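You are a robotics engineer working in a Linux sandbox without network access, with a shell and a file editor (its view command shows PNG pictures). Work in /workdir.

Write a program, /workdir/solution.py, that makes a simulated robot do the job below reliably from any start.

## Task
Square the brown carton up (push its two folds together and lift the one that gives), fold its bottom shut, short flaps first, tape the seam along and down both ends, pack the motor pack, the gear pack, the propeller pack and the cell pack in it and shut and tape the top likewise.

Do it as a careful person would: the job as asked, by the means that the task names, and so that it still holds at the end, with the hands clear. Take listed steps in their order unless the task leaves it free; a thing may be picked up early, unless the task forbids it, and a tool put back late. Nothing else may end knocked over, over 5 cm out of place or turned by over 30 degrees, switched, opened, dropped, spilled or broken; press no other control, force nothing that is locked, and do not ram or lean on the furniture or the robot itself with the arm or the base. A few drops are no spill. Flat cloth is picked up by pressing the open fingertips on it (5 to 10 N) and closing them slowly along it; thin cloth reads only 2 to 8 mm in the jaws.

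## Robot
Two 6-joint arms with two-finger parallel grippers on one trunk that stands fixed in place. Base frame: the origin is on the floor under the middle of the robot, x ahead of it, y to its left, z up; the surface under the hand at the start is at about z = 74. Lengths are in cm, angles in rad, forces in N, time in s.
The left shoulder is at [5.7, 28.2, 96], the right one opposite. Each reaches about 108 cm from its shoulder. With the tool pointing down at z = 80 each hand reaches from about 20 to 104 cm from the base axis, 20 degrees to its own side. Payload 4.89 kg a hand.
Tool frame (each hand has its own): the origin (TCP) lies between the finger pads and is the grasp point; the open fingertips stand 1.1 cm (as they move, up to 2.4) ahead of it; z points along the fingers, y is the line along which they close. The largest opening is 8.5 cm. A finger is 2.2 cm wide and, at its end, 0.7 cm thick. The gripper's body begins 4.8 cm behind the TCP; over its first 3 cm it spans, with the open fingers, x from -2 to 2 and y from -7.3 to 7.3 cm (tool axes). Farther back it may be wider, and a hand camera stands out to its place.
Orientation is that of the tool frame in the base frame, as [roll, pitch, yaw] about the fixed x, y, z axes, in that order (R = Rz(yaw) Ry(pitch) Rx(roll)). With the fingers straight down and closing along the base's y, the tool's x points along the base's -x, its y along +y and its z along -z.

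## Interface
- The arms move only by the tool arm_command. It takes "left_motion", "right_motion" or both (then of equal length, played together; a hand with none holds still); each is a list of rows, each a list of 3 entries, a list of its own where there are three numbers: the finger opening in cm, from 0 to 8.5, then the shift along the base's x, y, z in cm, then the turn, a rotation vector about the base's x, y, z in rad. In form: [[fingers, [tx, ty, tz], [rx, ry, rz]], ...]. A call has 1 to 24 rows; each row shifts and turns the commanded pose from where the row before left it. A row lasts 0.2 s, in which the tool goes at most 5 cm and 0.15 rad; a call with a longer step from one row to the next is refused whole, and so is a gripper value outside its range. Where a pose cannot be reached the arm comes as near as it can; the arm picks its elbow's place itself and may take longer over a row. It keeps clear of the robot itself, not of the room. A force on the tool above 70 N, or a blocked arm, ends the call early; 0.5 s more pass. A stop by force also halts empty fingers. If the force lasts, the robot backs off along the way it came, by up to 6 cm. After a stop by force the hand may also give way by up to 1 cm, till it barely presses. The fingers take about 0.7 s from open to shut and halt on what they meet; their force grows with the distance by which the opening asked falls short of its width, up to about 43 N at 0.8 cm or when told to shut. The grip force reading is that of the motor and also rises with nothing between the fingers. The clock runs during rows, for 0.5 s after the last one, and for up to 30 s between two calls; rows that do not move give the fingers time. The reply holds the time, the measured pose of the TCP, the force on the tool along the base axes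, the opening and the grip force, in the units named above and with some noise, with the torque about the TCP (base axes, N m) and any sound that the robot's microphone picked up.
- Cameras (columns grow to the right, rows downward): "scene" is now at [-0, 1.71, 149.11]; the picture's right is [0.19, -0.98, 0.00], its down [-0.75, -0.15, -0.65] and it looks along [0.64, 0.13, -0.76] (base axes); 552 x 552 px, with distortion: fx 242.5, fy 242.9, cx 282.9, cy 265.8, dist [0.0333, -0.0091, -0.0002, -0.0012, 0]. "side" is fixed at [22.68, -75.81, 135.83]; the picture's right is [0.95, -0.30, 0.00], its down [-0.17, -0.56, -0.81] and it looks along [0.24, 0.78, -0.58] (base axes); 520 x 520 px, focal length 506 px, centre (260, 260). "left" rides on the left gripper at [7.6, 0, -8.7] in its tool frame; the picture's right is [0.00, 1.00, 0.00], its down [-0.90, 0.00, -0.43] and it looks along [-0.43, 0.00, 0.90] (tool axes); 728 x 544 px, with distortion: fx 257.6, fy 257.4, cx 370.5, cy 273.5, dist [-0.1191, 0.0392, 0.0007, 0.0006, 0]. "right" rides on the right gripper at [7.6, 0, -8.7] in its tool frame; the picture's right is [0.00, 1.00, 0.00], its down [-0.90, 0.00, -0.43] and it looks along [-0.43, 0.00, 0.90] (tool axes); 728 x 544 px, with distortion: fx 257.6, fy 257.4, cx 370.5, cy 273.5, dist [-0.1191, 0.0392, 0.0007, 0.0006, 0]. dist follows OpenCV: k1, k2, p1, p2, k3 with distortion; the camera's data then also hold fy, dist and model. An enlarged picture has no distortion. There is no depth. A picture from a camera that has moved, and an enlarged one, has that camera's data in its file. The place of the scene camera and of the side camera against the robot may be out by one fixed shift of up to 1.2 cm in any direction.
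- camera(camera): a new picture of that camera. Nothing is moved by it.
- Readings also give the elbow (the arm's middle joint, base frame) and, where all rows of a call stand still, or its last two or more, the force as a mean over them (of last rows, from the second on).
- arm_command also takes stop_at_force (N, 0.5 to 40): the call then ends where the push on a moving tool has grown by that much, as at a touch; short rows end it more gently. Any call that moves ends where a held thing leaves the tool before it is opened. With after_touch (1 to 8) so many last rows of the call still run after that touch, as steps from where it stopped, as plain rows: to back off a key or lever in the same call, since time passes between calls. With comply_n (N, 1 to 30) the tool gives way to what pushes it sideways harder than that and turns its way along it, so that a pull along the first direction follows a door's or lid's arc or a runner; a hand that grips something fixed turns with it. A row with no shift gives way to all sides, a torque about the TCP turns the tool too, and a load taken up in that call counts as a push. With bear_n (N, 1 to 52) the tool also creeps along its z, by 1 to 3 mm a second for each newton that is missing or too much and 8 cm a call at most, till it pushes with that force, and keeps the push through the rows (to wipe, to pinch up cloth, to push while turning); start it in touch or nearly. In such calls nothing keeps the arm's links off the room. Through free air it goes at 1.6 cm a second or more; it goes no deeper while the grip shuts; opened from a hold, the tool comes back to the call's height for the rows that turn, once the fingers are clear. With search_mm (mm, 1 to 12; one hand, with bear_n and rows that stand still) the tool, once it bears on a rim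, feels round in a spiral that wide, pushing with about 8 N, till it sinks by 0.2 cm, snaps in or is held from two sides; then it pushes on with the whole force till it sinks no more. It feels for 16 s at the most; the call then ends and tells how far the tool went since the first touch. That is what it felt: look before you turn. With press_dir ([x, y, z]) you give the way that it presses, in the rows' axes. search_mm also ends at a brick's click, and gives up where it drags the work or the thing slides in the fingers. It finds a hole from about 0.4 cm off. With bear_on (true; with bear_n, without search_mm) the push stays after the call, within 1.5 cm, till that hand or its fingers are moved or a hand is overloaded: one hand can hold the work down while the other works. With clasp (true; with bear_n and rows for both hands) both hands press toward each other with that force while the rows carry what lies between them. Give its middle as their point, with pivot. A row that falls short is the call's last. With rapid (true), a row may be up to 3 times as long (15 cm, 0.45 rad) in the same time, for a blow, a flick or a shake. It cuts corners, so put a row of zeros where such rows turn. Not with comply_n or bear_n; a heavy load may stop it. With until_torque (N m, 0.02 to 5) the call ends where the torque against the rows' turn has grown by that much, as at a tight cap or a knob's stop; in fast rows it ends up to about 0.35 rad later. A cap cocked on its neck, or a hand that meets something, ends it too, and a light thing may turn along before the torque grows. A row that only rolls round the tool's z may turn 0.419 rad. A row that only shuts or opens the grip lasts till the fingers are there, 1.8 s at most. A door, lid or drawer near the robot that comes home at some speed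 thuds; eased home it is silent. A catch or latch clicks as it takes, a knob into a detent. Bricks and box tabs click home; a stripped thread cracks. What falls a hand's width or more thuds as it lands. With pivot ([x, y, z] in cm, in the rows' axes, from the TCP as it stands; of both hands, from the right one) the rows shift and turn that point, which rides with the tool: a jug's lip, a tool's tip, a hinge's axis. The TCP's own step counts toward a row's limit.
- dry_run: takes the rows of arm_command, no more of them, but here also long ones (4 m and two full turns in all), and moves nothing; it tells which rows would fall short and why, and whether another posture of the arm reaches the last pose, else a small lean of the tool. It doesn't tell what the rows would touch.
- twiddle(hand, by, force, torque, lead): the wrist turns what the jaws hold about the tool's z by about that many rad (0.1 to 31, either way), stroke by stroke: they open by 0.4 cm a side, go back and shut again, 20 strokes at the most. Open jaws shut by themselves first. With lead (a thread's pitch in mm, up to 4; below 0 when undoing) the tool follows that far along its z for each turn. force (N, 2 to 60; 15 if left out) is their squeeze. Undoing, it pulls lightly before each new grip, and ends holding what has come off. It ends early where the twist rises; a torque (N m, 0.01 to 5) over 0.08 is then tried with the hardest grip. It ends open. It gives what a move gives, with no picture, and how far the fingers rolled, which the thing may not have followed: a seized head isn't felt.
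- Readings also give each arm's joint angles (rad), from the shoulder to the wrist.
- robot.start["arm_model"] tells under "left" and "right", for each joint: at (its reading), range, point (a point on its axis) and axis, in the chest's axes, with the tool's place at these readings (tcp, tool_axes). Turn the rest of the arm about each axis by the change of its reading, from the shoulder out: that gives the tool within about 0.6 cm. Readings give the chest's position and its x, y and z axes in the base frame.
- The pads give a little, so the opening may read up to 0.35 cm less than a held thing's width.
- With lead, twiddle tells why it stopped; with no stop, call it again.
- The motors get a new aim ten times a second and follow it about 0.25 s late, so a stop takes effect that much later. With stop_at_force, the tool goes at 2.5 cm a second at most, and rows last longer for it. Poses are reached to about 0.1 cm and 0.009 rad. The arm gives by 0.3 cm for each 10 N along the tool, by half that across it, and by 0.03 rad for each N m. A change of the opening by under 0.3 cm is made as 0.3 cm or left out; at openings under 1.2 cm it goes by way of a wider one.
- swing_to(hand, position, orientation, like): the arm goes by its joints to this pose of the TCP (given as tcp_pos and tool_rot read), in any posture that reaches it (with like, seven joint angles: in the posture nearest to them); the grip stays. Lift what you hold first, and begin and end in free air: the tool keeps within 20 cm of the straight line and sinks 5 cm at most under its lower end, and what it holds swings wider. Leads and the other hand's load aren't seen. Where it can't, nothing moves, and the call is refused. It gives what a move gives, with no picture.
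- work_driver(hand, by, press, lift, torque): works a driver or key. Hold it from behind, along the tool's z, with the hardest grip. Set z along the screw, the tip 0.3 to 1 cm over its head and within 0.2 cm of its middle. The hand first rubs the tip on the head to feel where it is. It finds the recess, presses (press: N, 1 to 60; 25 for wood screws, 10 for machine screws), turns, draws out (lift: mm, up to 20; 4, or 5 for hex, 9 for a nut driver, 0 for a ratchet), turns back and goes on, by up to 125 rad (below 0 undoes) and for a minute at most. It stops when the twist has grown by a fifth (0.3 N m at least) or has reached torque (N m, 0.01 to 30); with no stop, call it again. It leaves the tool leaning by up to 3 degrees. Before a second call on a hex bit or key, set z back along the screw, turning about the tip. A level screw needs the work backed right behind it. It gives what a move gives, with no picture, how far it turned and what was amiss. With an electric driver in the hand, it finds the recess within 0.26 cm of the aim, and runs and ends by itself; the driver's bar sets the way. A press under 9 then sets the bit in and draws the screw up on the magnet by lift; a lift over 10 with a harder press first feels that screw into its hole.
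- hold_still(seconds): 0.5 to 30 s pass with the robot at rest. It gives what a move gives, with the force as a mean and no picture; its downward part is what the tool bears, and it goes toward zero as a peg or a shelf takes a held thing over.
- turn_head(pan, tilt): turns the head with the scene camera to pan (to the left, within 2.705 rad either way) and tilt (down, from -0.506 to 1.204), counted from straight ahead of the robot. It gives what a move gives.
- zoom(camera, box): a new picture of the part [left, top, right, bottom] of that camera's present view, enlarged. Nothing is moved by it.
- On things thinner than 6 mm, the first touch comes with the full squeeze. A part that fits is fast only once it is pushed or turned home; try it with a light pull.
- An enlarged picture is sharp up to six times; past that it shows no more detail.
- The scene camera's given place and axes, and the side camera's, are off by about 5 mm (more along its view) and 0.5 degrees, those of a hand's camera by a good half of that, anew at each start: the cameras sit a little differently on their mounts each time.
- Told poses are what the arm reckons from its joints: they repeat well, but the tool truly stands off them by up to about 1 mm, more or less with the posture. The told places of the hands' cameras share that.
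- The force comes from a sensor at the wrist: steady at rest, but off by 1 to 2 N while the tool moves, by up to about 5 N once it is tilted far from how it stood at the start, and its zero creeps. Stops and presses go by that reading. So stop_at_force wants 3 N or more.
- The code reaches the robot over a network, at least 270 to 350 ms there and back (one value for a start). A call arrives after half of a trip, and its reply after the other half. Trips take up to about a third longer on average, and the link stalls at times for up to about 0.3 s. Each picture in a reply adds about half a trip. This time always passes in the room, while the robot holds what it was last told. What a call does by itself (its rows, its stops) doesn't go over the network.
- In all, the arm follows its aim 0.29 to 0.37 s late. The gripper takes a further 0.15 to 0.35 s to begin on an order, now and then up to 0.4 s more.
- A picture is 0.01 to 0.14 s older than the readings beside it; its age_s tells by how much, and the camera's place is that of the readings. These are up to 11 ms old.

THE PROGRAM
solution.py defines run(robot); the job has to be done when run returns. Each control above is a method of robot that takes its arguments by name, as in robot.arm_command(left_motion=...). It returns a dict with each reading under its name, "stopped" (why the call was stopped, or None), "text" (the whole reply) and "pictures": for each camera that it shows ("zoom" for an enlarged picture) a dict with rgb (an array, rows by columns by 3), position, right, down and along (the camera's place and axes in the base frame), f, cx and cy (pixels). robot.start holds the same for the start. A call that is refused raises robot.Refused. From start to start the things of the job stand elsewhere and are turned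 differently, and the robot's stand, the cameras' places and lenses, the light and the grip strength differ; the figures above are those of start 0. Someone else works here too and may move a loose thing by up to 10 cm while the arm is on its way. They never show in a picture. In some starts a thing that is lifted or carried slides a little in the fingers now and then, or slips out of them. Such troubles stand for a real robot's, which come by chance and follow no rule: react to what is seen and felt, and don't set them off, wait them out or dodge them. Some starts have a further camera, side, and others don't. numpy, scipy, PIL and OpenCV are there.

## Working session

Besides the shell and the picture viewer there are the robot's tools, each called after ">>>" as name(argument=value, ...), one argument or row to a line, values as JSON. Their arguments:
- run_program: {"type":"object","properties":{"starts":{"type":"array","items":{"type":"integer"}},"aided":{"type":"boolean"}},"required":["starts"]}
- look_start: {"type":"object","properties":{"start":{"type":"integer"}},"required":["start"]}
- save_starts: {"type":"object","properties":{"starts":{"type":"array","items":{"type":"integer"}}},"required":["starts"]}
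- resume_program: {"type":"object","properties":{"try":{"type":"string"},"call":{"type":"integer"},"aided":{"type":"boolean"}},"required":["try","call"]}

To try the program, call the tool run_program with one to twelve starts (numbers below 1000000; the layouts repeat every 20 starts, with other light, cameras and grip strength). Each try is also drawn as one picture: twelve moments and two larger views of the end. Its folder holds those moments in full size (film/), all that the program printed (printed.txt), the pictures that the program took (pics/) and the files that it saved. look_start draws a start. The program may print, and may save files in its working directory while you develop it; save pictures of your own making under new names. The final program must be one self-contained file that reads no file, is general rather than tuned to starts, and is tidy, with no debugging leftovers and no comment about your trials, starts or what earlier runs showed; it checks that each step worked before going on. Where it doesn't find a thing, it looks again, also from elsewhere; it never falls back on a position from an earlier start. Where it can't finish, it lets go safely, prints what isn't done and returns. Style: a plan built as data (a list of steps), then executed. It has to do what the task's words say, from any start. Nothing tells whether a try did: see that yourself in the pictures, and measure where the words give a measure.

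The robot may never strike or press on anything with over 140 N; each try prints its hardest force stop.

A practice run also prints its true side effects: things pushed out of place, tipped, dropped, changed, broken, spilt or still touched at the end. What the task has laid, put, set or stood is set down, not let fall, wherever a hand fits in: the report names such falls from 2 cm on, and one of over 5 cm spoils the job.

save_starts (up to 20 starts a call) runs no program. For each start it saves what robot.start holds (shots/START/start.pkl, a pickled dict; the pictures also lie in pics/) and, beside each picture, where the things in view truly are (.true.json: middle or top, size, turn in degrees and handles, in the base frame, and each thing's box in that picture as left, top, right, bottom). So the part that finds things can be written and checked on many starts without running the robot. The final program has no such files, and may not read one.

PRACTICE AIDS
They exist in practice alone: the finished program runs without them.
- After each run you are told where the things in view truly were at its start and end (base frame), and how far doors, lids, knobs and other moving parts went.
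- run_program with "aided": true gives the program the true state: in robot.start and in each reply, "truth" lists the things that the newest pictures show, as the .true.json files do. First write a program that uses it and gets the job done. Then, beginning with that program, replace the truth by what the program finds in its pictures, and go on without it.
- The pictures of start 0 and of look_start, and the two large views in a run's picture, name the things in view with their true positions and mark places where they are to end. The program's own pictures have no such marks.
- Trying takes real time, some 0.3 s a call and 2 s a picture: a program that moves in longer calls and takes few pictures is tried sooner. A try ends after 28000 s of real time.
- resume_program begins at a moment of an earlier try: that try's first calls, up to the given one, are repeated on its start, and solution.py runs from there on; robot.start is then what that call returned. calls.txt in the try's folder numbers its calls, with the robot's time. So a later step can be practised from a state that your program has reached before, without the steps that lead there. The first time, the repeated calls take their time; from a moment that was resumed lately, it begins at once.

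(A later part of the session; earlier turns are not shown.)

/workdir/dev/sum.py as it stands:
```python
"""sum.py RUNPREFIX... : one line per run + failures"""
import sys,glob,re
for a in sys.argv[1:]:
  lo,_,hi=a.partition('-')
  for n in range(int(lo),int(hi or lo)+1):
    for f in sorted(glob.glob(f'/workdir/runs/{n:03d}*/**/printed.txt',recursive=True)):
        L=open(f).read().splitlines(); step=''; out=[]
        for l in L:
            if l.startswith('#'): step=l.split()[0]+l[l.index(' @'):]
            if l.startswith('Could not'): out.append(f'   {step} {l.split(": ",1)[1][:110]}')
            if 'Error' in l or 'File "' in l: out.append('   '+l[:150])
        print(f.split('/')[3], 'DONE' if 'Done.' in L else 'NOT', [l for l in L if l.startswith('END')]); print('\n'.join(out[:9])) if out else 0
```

>>> run_program(
  starts=[20,21,23,24],
  aided=true,
)

```text
start 20: the program ran to its end; ended at 1316 s after 540 calls; force stops 0; side effects: none; picture: runs/070_start20/film.png
truly, at the start (base frame, cm): brown carton middle [42.0, -12.7, 74.2], turned -119.0 degrees; motor pack middle [53.4, 13.5, 75.9], turned 118.0 degrees; brown carton inside top [38.5, -10.8, 81.8], turned -119.0 degrees; gear pack middle [61.4, 17.7, 75.7], turned 118.0 degrees; propeller pack middle [47.8, 24.1, 75.6], turned 118.0 degrees; cell pack middle [55.8, 28.3, 76.0], turned 118.0 degrees; packing tray middle [54.6, 20.9, 74.7], turned 28.0 degrees; carton leaflet middle [76.3, -17.8, 87.3], turned -92.0 degrees; brown carton left top flap middle [50.4, -13.9, 74.8], turned to 0.0 degrees (shut 90.0, open 0.0); brown carton front top flap middle [49.3, -16.7, 74.2], turned to 0.0 degrees (shut 90.0, open 0.0); brown carton back top flap middle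 [42.1, -29.9, 75.1], turned to 0.0 degrees (shut 90.0, open 0.0); brown carton left wall middle [43.4, -10.1, 74.8], turned to 2.0 degrees (shut 90.0, open 0.0); brown carton right top flap middle [40.3, -32.3, 74.4], turned to -0.0 degrees (shut 90.0, open 0.0); brown carton back wall middle [34.7, -25.8, 75.1], turned to 178.0 degrees (shut 90.0, open 0.0); brown carton right wall middle [33.3, -28.4, 74.4], turned to 2.0 degrees (shut 90.0, open 0.0); brown carton left bottom flap middle [36.5, -6.2, 74.8], turned to 0.0 degrees (shut 90.0, open 0.0)
truly, at the end (base frame, cm): brown carton middle [49.1, -18.8, 78.7], turned -110.0 degrees; motor pack middle [43.4, -12.0, 76.2], turned 70.0 degrees; brown carton inside top [41.9, -16.1, 74.8], turned -110.0 degrees; gear pack middle [40.4, -21.1, 76.0], turned 71.0 degrees; propeller pack middle [43.4, -11.9, 78.9], turned 71.0 degrees; cell pack middle [40.3, -21.1, 78.9], turned 158.0 degrees; brown carton right top flap middle [39.4, -22.8, 82.9], turned to 89.9 degrees (shut 90.0, open 0.0)
truly, parts that move: brown carton left top flap turns from 90 (shut) to 0 (open) degrees: 0 at the start, 0 to 95.7 on the way, 89.9 at the end; brown carton front top flap turns from 90 (shut) to 0 (open) degrees: 0 at the start, -15.1 to 90.3 on the way, 90.2 at the end; brown carton back top flap turns from 90 (shut) to 0 (open) degrees: 0 at the start, 0 to 90.2 on the way, 90.2 at the end; brown carton left wall turns from 90 (shut) to 0 (open) degrees: 2 at the start, 2 to 135 on the way, 87.8 at the end; brown carton right top flap turns from 90 (shut) to 0 (open) degrees: -0 at the start, -0.1 to 96 on the way, 89.9 at the end; brown carton back wall turns from 90 (shut) to 0 (open) degrees: 178 at the start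, 45 to 178 on the way, 92.2 at the end; brown carton right wall turns from 90 (shut) to 0 (open) degrees: 2 at the start, 2 to 135 on the way, 87.8 at the end; brown carton left bottom flap turns from 90 (shut) to 0 (open) degrees: 0 at the start, 0 to 93 on the way, 89.7 at the end
23  7.79  4.7 ] L[10.63 -0.01  4.7 ] R[-10.66   0.13   4.7 ] dyaw -0.3 bbf=90 btf=90 bw=92 ftf=90 lbf=90 ltf=90 lw=88 rbf=90 rtf=90 rw=88
Could not put the tape gun back after the top: there is no room to take the tape gun where it lies.
  531 1289s slipping:2225 r7 l[-1.5 -1.2 -0.6] R[-1.3 2.5 2.4]w8.51 STOP row 3 (right hand): the arm was blocked; the comm
  534 1293s slipping:2225 r7 L[-1.7 -0.9 -0.8]w7.60 R[-1.8 1.2 3.3]w8.51 STOP row 3 (right hand): the arm was blocked; the comm
#36 check the top's tape @534 1293s
  537 carton 3,4 moved [0.1 -0.3 -0.3] fit 0.46 err [0.1 -0.4 -0.0] bbf=90 btf=90 bw=92 fbf=90 ftf=90 lbf=90 ltf=90 lw=88 rbf=90 rtf=90 rw=88
  539 carton 3,4 moved [-0.3 0.1 -0.7] fit 0.37 err [-0.3 -0.0 -0.3] bbf=90 btf=90 bw=92 fbf=90 ftf=90 lbf=90 ltf=90 lw=88 rbf=90 rtf=90 rw=88
#37 slide the tray back if it was moved @539 1310s
#38 take the hands clear @539 1310s
Not done: put the tape gun back after the bottom; put the tape gun back after the top.
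END @540 1316s

start 21: the program ran to its end; ended at 1713 s after 588 calls; force stops 0; side effects: none; picture: runs/070_start21/film.png
truly, at the start (base frame, cm): brown carton middle [46.0, 1.7, 74.2], turned -75.0 degrees; motor pack middle [46.2, 23.9, 75.9], turned 111.0 degrees; brown carton inside top [42.2, 0.7, 81.8], turned -75.0 degrees; gear pack middle [54.6, 27.1, 75.7], turned 111.0 degrees; propeller pack middle [41.9, 35.1, 75.6], turned 111.0 degrees; cell pack middle [50.3, 38.3, 76.0], turned 111.0 degrees; packing tray middle [48.3, 31.1, 74.7], turned 21.0 degrees; brown carton back top flap middle [57.9, -10.7, 75.1], turned to 0.0 degrees (shut 90.0, open 0.0); brown carton back wall middle [49.8, -12.8, 75.1], turned to 178.0 degrees (shut 90.0, open 0.0); brown carton right top flap middle [58.3, -13.7, 74.4], turned to -0.0 degrees (shut 90.0, open 0.0); brown carton right wall middle [50.6, -15.7, 74.4], turned to 2.0 degrees (shut 90.0, open 0.0); brown carton front top flap middle [54.1, 3.8, 74.2], turned to 0.0 degrees (shut 90.0, open 0.0); brown carton back bottom flap middle [41.7, -14.9, 75.1], turned to 0.0 degrees (shut 90.0, open 0.0); brown carton left top flap middle [53.0, 6.6, 74.8], turned to 0.0 degrees (shut 90.0, open 0.0); carton leaflet middle [82.0, -6.5, 87.3], turned -73.0 degrees; brown carton right bottom flap middle [42.8, -17.7, 74.4], turned to -0.0 degrees (shut 90.0, open 0.0)
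truly, at the end (base frame, cm): brown carton middle [57.8, -21.1, 78.7], turned -121.0 degrees; motor pack middle [53.0, -13.6, 76.2], turned 61.0 degrees; brown carton inside top [51.2, -17.2, 74.8], turned -121.0 degrees; gear pack middle [48.8, -21.5, 76.0], turned 60.0 degrees; propeller pack middle [53.4, -13.1, 78.9], turned -121.0 degrees; cell pack middle [48.7, -21.6, 78.9], turned 60.0 degrees; brown carton back top flap middle [46.9, -15.3, 85.6], turned to 52.6 degrees (shut 90.0, open 0.0); brown carton front top flap middle [55.2, -19.5, 85.6], turned to 52.6 degrees (shut 90.0, open 0.0); brown carton right top flap middle [47.4, -23.2, 83.0], turned to 88.7 degrees (shut 90.0, open 0.0); brown carton left top flap middle [54.7, -11.6, 83.0], turned to 88.7 degrees (shut 90.0, open 0.0); brown carton back wall middle [44.3, -13.7, 78.7], turned to 92.3 degrees (shut 90.0, open 0.0); brown carton right wall middle [45.6, -26.6, 78.7], turned to 87.7 degrees (shut 90.0, open 0.0); brown carton left wall middle [56.5, -8.2, 78.7], turned to 87.7 degrees (shut 90.0, open 0.0); brown carton right bottom flap middle [47.4, -23.2, 74.5], turned to 89.7 degrees (shut 90.0, open 0.0); brown carton back bottom flap middle [47.6, -15.7, 74.2], turned to 90.0 degrees (shut 90.0, open 0.0); brown carton front bottom flap middle [54.5, -19.1, 74.2], turned to 90.0 degrees (shut 90.0, open 0.0)
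truly, parts that move: brown carton back top flap turns from 90 (shut) to 0 (open) degrees: 0 at the start, 0 to 90.2 on the way, 52.6 at the end; brown carton back wall turns from 90 (shut) to 0 (open) degrees: 178 at the start, 45 to 178 on the way, 92.3 at the end; brown carton right top flap turns from 90 (shut) to 0 (open) degrees: -0 at the start, -0 to 94.5 on the way, 88.7 at the end; brown carton right wall turns from 90 (shut) to 0 (open) degrees: 2 at the start, 2 to 135 on the way, 87.7 at the end; brown carton front top flap turns from 90 (shut) to 0 (open) degrees: 0 at the start, -15.5 to 90.3 on the way, 52.6 at the end; brown carton back bottom flap turns from 90 (shut) to 0 (open) degrees: 0 at the start, -14 to 90.3 on the way, 90 at the end; brown carton left top flap turns from 90 (shut) to 0 (open) degrees: 0 at the start, 0 to 94.5 on the way, 88.7 at the end; brown carton right bottom flap turns from 90 (shut) to 0 (open) degrees: -0 at the start, -0 to 91.9 on the way, 89.7 at the end
 bbf=90 btf=90 bw=92 fbf=90 ftf=90 lbf=90 ltf=90 rbf=90 rtf=90 rw=88
Could not have the tape gun at hand while holding the top: the hand cannot get at the gun's handle.
#28 have the tape gun at hand for the top @581 1701s
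  search taping_grasp [ 8.  2. 25.] room -32.3 at 0
  search drag [ -4.  -4. 184.  -7.] room -3.7 at 5
  582 snap F[ 0.28 -7.61  4.7 ] B[-0.21  7.78  4.7 ] L[10.73  0.07  4.7 ] R[-10.66   0.1    4.7 ] dyaw -0.4 bbf=90 btf=53 bw=92 fbf=90 ftf=53 lbf=90 ltf=89 lw=88 rbf=90 rtf=89 rw=88
Could not have the tape gun at hand for the top: the hand cannot get at the gun's handle.
Not done: put the tape gun back after the bottom; have the tape gun at hand for the top; fold the top's short flaps; fold the top's long flaps; have the tape gun at hand while holding the top; see where the top's seam lies; take the tape gun for the top; tape the top; put the tape gun back after the top; check the top's tape; slide the tray back if it was moved; take the hands clear.
END @588 1713s

start 23: the program ran to its end; ended at 1406 s after 567 calls; force stops 0; side effects: none; picture: runs/070_start23/film.png
truly, at the start (base frame, cm): brown carton middle [50.4, -13.5, 74.2], turned -82.0 degrees; motor pack middle [58.8, 16.2, 75.9], turned -164.0 degrees; brown carton inside top [46.5, -14.1, 81.8], turned -82.0 degrees; gear pack middle [56.3, 24.9, 75.7], turned -164.0 degrees; propeller pack middle [47.3, 12.9, 75.6], turned -164.0 degrees; cell pack middle [44.8, 21.6, 76.0], turned -164.0 degrees; brown carton back wall middle [52.6, -28.4, 75.1], turned to 178.0 degrees (shut 90.0, open 0.0); brown carton back bottom flap middle [44.4, -29.6, 75.1], turned to 0.0 degrees (shut 90.0, open 0.0); brown carton back top flap middle [60.9, -27.1, 75.1], turned to 0.0 degrees (shut 90.0, open 0.0); packing tray middle [51.8, 18.9, 74.7], turned 106.0 degrees; brown carton left wall middle [50.0, -10.5, 74.8], turned to 2.0 degrees (shut 90.0, open 0.0); brown carton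 front bottom flap middle [42.2, -14.8, 74.2], turned to 0.0 degrees (shut 90.0, open 0.0); brown carton left bottom flap middle [42.1, -11.7, 74.8], turned to 0.0 degrees (shut 90.0, open 0.0); brown carton front top flap middle [58.7, -12.3, 74.2], turned to 0.0 degrees (shut 90.0, open 0.0); brown carton left top flap middle [57.9, -9.4, 74.8], turned to 0.0 degrees (shut 90.0, open 0.0); blue tape gun middle [54.3, -52.8, 76.9], turned 15.0 degrees
truly, at the end (base frame, cm): brown carton middle [57.2, -23.0, 78.7], turned -124.0 degrees; motor pack middle [53.0, -15.4, 76.2], turned 57.0 degrees; brown carton inside top [50.8, -18.7, 74.8], turned -124.0 degrees; gear pack middle [47.9, -22.9, 76.0], turned -122.0 degrees; propeller pack middle [53.2, -15.4, 78.9], turned 56.0 degrees; cell pack middle [48.1, -22.2, 78.9], turned -125.0 degrees; blue tape gun middle [35.8, -54.5, 78.1], turned -30.0 degrees; brown carton right top flap middle [46.7, -24.6, 82.9], turned to 90.0 degrees (shut 90.0, open 0.0)
truly, parts that move: brown carton back wall turns from 90 (shut) to 0 (open) degrees: 178 at the start, 45 to 178 on the way, 92.4 at the end; brown carton back bottom flap turns from 90 (shut) to 0 (open) degrees: 0 at the start, -14 to 90.3 on the way, 90 at the end; brown carton back top flap turns from 90 (shut) to 0 (open) degrees: 0 at the start, 0 to 90.3 on the way, 90.3 at the end; brown carton left wall turns from 90 (shut) to 0 (open) degrees: 2 at the start, 2 to 135 on the way, 87.6 at the end; brown carton front bottom flap turns from 90 (shut) to 0 (open) degrees: 0 at the start, 0 to 90.3 on the way, 90 at the end; brown carton left bottom flap turns from 90 (shut) to 0 (open) degrees: 0 at the start, 0 to 90 on the way, 89.7 at the end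; brown carton front top flap turns from 90 (shut) to 0 (open) degrees: 0 at the start, -16.3 to 90.3 on the way, 90.3 at the end; brown carton left top flap turns from 90 (shut) to 0 (open) degrees: 0 at the start, -0.4 to 92.1 on the way, 90 at the end
lw=88 rbf=90 rtf=90 rw=88
Could not put the tape gun back after the top: the hand cannot get at the gun's handle.
#35 put the tape gun back after the top @552 1364s
  553 see_thing tape gun [27.6 -53.2 -29.2] fit 0.31
  search drag [ 14.   2. 180.   4.] room -2.8 at 7
  554 snap F[ 0.19 -7.35  4.7 ] B[-0.44  8.04  4.7 ] L[10.54  0.37  4.7 ] R[-10.84   0.4    4.7 ] dyaw 0.1 bbf=90 btf=90 bw=92 ftf=90 lbf=90 ltf=90 lw=88 rbf=90 rtf=90 rw=88
Could not put the tape gun back after the top: the hand cannot get at the gun's handle.
#36 check the top's tape @559 1377s
  562 carton 3,4 moved [0.1 0.7 -0.7] fit 0.43 err [0.2 0.3 -0.7] bbf=90 btf=90 bw=92 fbf=90 ftf=90 lbf=90 ltf=90 lw=88 rbf=90 rtf=90 rw=88
  565 carton 3,4 moved [-0.4 0.1 -0.3] fit 0.50 err [-0.3 -0.3 -0.4] bbf=90 btf=90 bw=92 fbf=90 ftf=90 lbf=90 ltf=90 lw=88 rbf=90 rtf=90 rw=88
#37 slide the tray back if it was moved @565 1397s
#38 take the hands clear @565 1397s
Not done: put the tape gun back after the top.
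END @567 1406s

start 24: the program ran to its end; ended at 1736 s after 628 calls; force stops 0; side effects: none; picture: runs/070_start24/film.png
truly, at the start (base frame, cm): brown carton middle [54.7, -7.9, 74.2], turned -115.0 degrees; motor pack middle [61.5, 35.1, 75.9], turned -42.0 degrees; brown carton inside top [51.1, -6.2, 81.8], turned -115.0 degrees; gear pack middle [55.4, 28.5, 75.7], turned -42.0 degrees; propeller pack middle [70.4, 27.1, 75.6], turned -42.0 degrees; cell pack middle [64.4, 20.4, 76.0], turned -42.0 degrees; brown carton back wall middle [48.4, -21.5, 75.1], turned to 178.0 degrees (shut 90.0, open 0.0); brown carton back top flap middle [56.0, -25.0, 75.1], turned to 0.0 degrees (shut 90.0, open 0.0); brown carton back bottom flap middle [40.8, -18.0, 75.1], turned to 0.0 degrees (shut 90.0, open 0.0); brown carton front top flap middle [62.3, -11.4, 74.2], turned to 0.0 degrees (shut 90.0, open 0.0); brown carton left wall middle [56.0, -5.2, 74.8], turned to 2.0 degrees (shut 90.0, open 0.0); brown carton left top flap middle [63.2, -8.5, 74.8], turned to 0.0 degrees (shut 90.0, open 0.0); brown carton right bottom flap middle [39.8, -20.9, 74.4], turned to -0.0 degrees (shut 90.0, open 0.0); brown carton front bottom flap middle [47.1, -4.4, 74.2], turned to 0.0 degrees (shut 90.0, open 0.0); brown carton left bottom flap middle [48.7, -1.8, 74.8], turned to 0.0 degrees (shut 90.0, open 0.0); packing tray middle [62.9, 27.8, 74.7], turned -132.0 degrees
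truly, at the end (base frame, cm): brown carton middle [58.3, -21.1, 78.7], turned -122.0 degrees; motor pack middle [54.4, -13.1, 76.2], turned -121.0 degrees; brown carton inside top [51.9, -17.0, 74.8], turned -122.0 degrees; gear pack middle [49.7, -20.1, 76.0], turned -121.0 degrees; propeller pack middle [54.5, -13.1, 78.9], turned -122.0 degrees; cell pack middle [49.8, -19.6, 78.9], turned -31.0 degrees
truly, parts that move: brown carton back wall turns from 90 (shut) to 0 (open) degrees: 178 at the start, 45 to 178 on the way, 88.3 at the end; brown carton back top flap turns from 90 (shut) to 0 (open) degrees: 0 at the start, -1.1 to 90.1 on the way, 90 at the end; brown carton back bottom flap turns from 90 (shut) to 0 (open) degrees: 0 at the start, -13.9 to 90.3 on the way, 90 at the end; brown carton front top flap turns from 90 (shut) to 0 (open) degrees: 0 at the start, -15.6 to 90.3 on the way, 90 at the end; brown carton left wall turns from 90 (shut) to 0 (open) degrees: 2 at the start, 2 to 135 on the way, 91.7 at the end; brown carton left top flap turns from 90 (shut) to 0 (open) degrees: 0 at the start, 0 to 91.6 on the way, 89.7 at the end; brown carton right bottom flap turns from 90 (shut) to 0 (open) degrees: -0 at the start, -0 to 91.8 on the way, 89.7 at the end; brown carton front bottom flap turns from 90 (shut) to 0 (open) degrees: 0 at the start, 0 to 90.3 on the way, 90 at the end
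20 heard: rip
  610 1688s slipping:2225 r2 l[-0.2 2.8 12.3] R[-1.4 4.2 0.9]w2.20 heard: rip
  611 1689s slipping:2225 r2 l[-0.2 2.5 12.3] R[-2.0 3.7 0.4]w2.20 heard: snap, rip
  613 1694s slipping:2225 r7 l[-0.4 2.6 11.8] R[3.6 4.1 -2.4]w2.20 heard: snap
#35 put the tape gun back after the top @614 1696s
  616 grasp slide -0.0 turn 0.3 fit 0.71 err [-0.0 -0.1 -0.1]
  618 1708s slipping:2225 r8 l[-1.8 2.3 -1.2] R[-3.1 0.6 -2.3]w2.20 STOP row 5 (right hand): the force on the tool changed
  621 see_thing tape gun [55.3 -47.9 -1.8] fit 0.32 err [-0.5 -0.1 0.0] 0 tilt 0/0
#36 check the top's tape @621 1711s
  624 carton 3,4 moved [0.8 0.7 1.7] fit 0.38 err [0.3 0.6 -0.0] bbf=90 btf=90 bw=88 fbf=90 ftf=90 lbf=90 ltf=90 lw=92 rbf=90 rtf=90 rw=92
  626 carton 3,4 moved [0.4 -0.1 1.7] fit 0.39 err [-0.1 -0.2 -0.0] bbf=90 btf=90 bw=88 fbf=90 ftf=90 lbf=90 ltf=90 lw=92 rbf=90 rtf=90 rw=92
#37 slide the tray back if it was moved @626 1727s
#38 take the hands clear @626 1727s
Done.
END @628 1736s
```

```bash
cd /workdir && python3 dev/sum.py 70 | head -80; wc -l src/*; ls runs | tail -8
```

```text
070_start20 NOT ['END @540 1316s']
   #12 @83 210s what the right hand held has slipped out.
   #14 @204 513s there is no room to take the tape gun where it lies.
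   #14 @214 536s there is no room to take the tape gun where it lies.
   #14 @218 542s there is no room to take the tape gun where it lies.
   #14 @222 549s there is no room to take the tape gun where it lies.
   #14 @226 556s there is no room to take the tape gun where it lies.
   #23 @309 769s what the left hand held has slipped out.
   #27 @369 929s what the left hand held has slipped out.
   #35 @492 1197s there is no room to take the tape gun where it lies.
070_start21 NOT ['END @588 1713s']
   #14 @136 325s what the right hand held has slipped out.
   #14 @145 342s the hand cannot get at the gun's handle.
   #14 @156 383s there is no room to take the tape gun where it lies.
   #14 @176 455s a move was stopped in row 3 (right hand): the arm was blocked; the commanded pose is now the measured one.
   #14 @208 565s the fingers did not close on the tape gun.
   #23 @307 850s what the left hand held has slipped out.
   #25 @347 965s what the left hand held has slipped out.
   #28 @409 1138s the fingers did not close on the tape gun.
   #28 @428 1211s the fingers did not close on the tape gun.
070_start23 NOT ['END @567 1406s']
   #14 @125 299s what the right hand held has slipped out.
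   #15 @155 376s the tape is missing on the left seam.
   #21 @286 660s what the left hand held has slipped out.
   #25 @366 887s what the left hand held has slipped out.
   #35 @525 1289s what the right hand held has slipped out.
   #35 @533 1304s the hand cannot get at the gun's handle.
   #35 @544 1343s the hand cannot get at the gun's handle.
   #35 @548 1353s the hand cannot get at the gun's handle.
   #35 @552 1364s the hand cannot get at the gun's handle.
070_start24 DONE ['END @628 1736s']
   #12 @87 243s what the right hand held has slipped out.
   #10 @102 279s a move was stopped in row 4 (right hand): the arm was blocked (forearm on something outside); the commanded po
   #21 @323 896s what the left hand held has slipped out.
   #25 @384 1062s what the left hand held has slipped out.
   #34 @491 1334s what the right hand held has slipped out.
   435 src/a_core.py
   403 src/b_sight.py
   284 src/c_ways.py
   874 src/d_job.py
    71 src/e_plan.py
  2067 total
067_start21
068_start23
069_start22
069_start27
070_start20
070_start21
070_start23
070_start24
```

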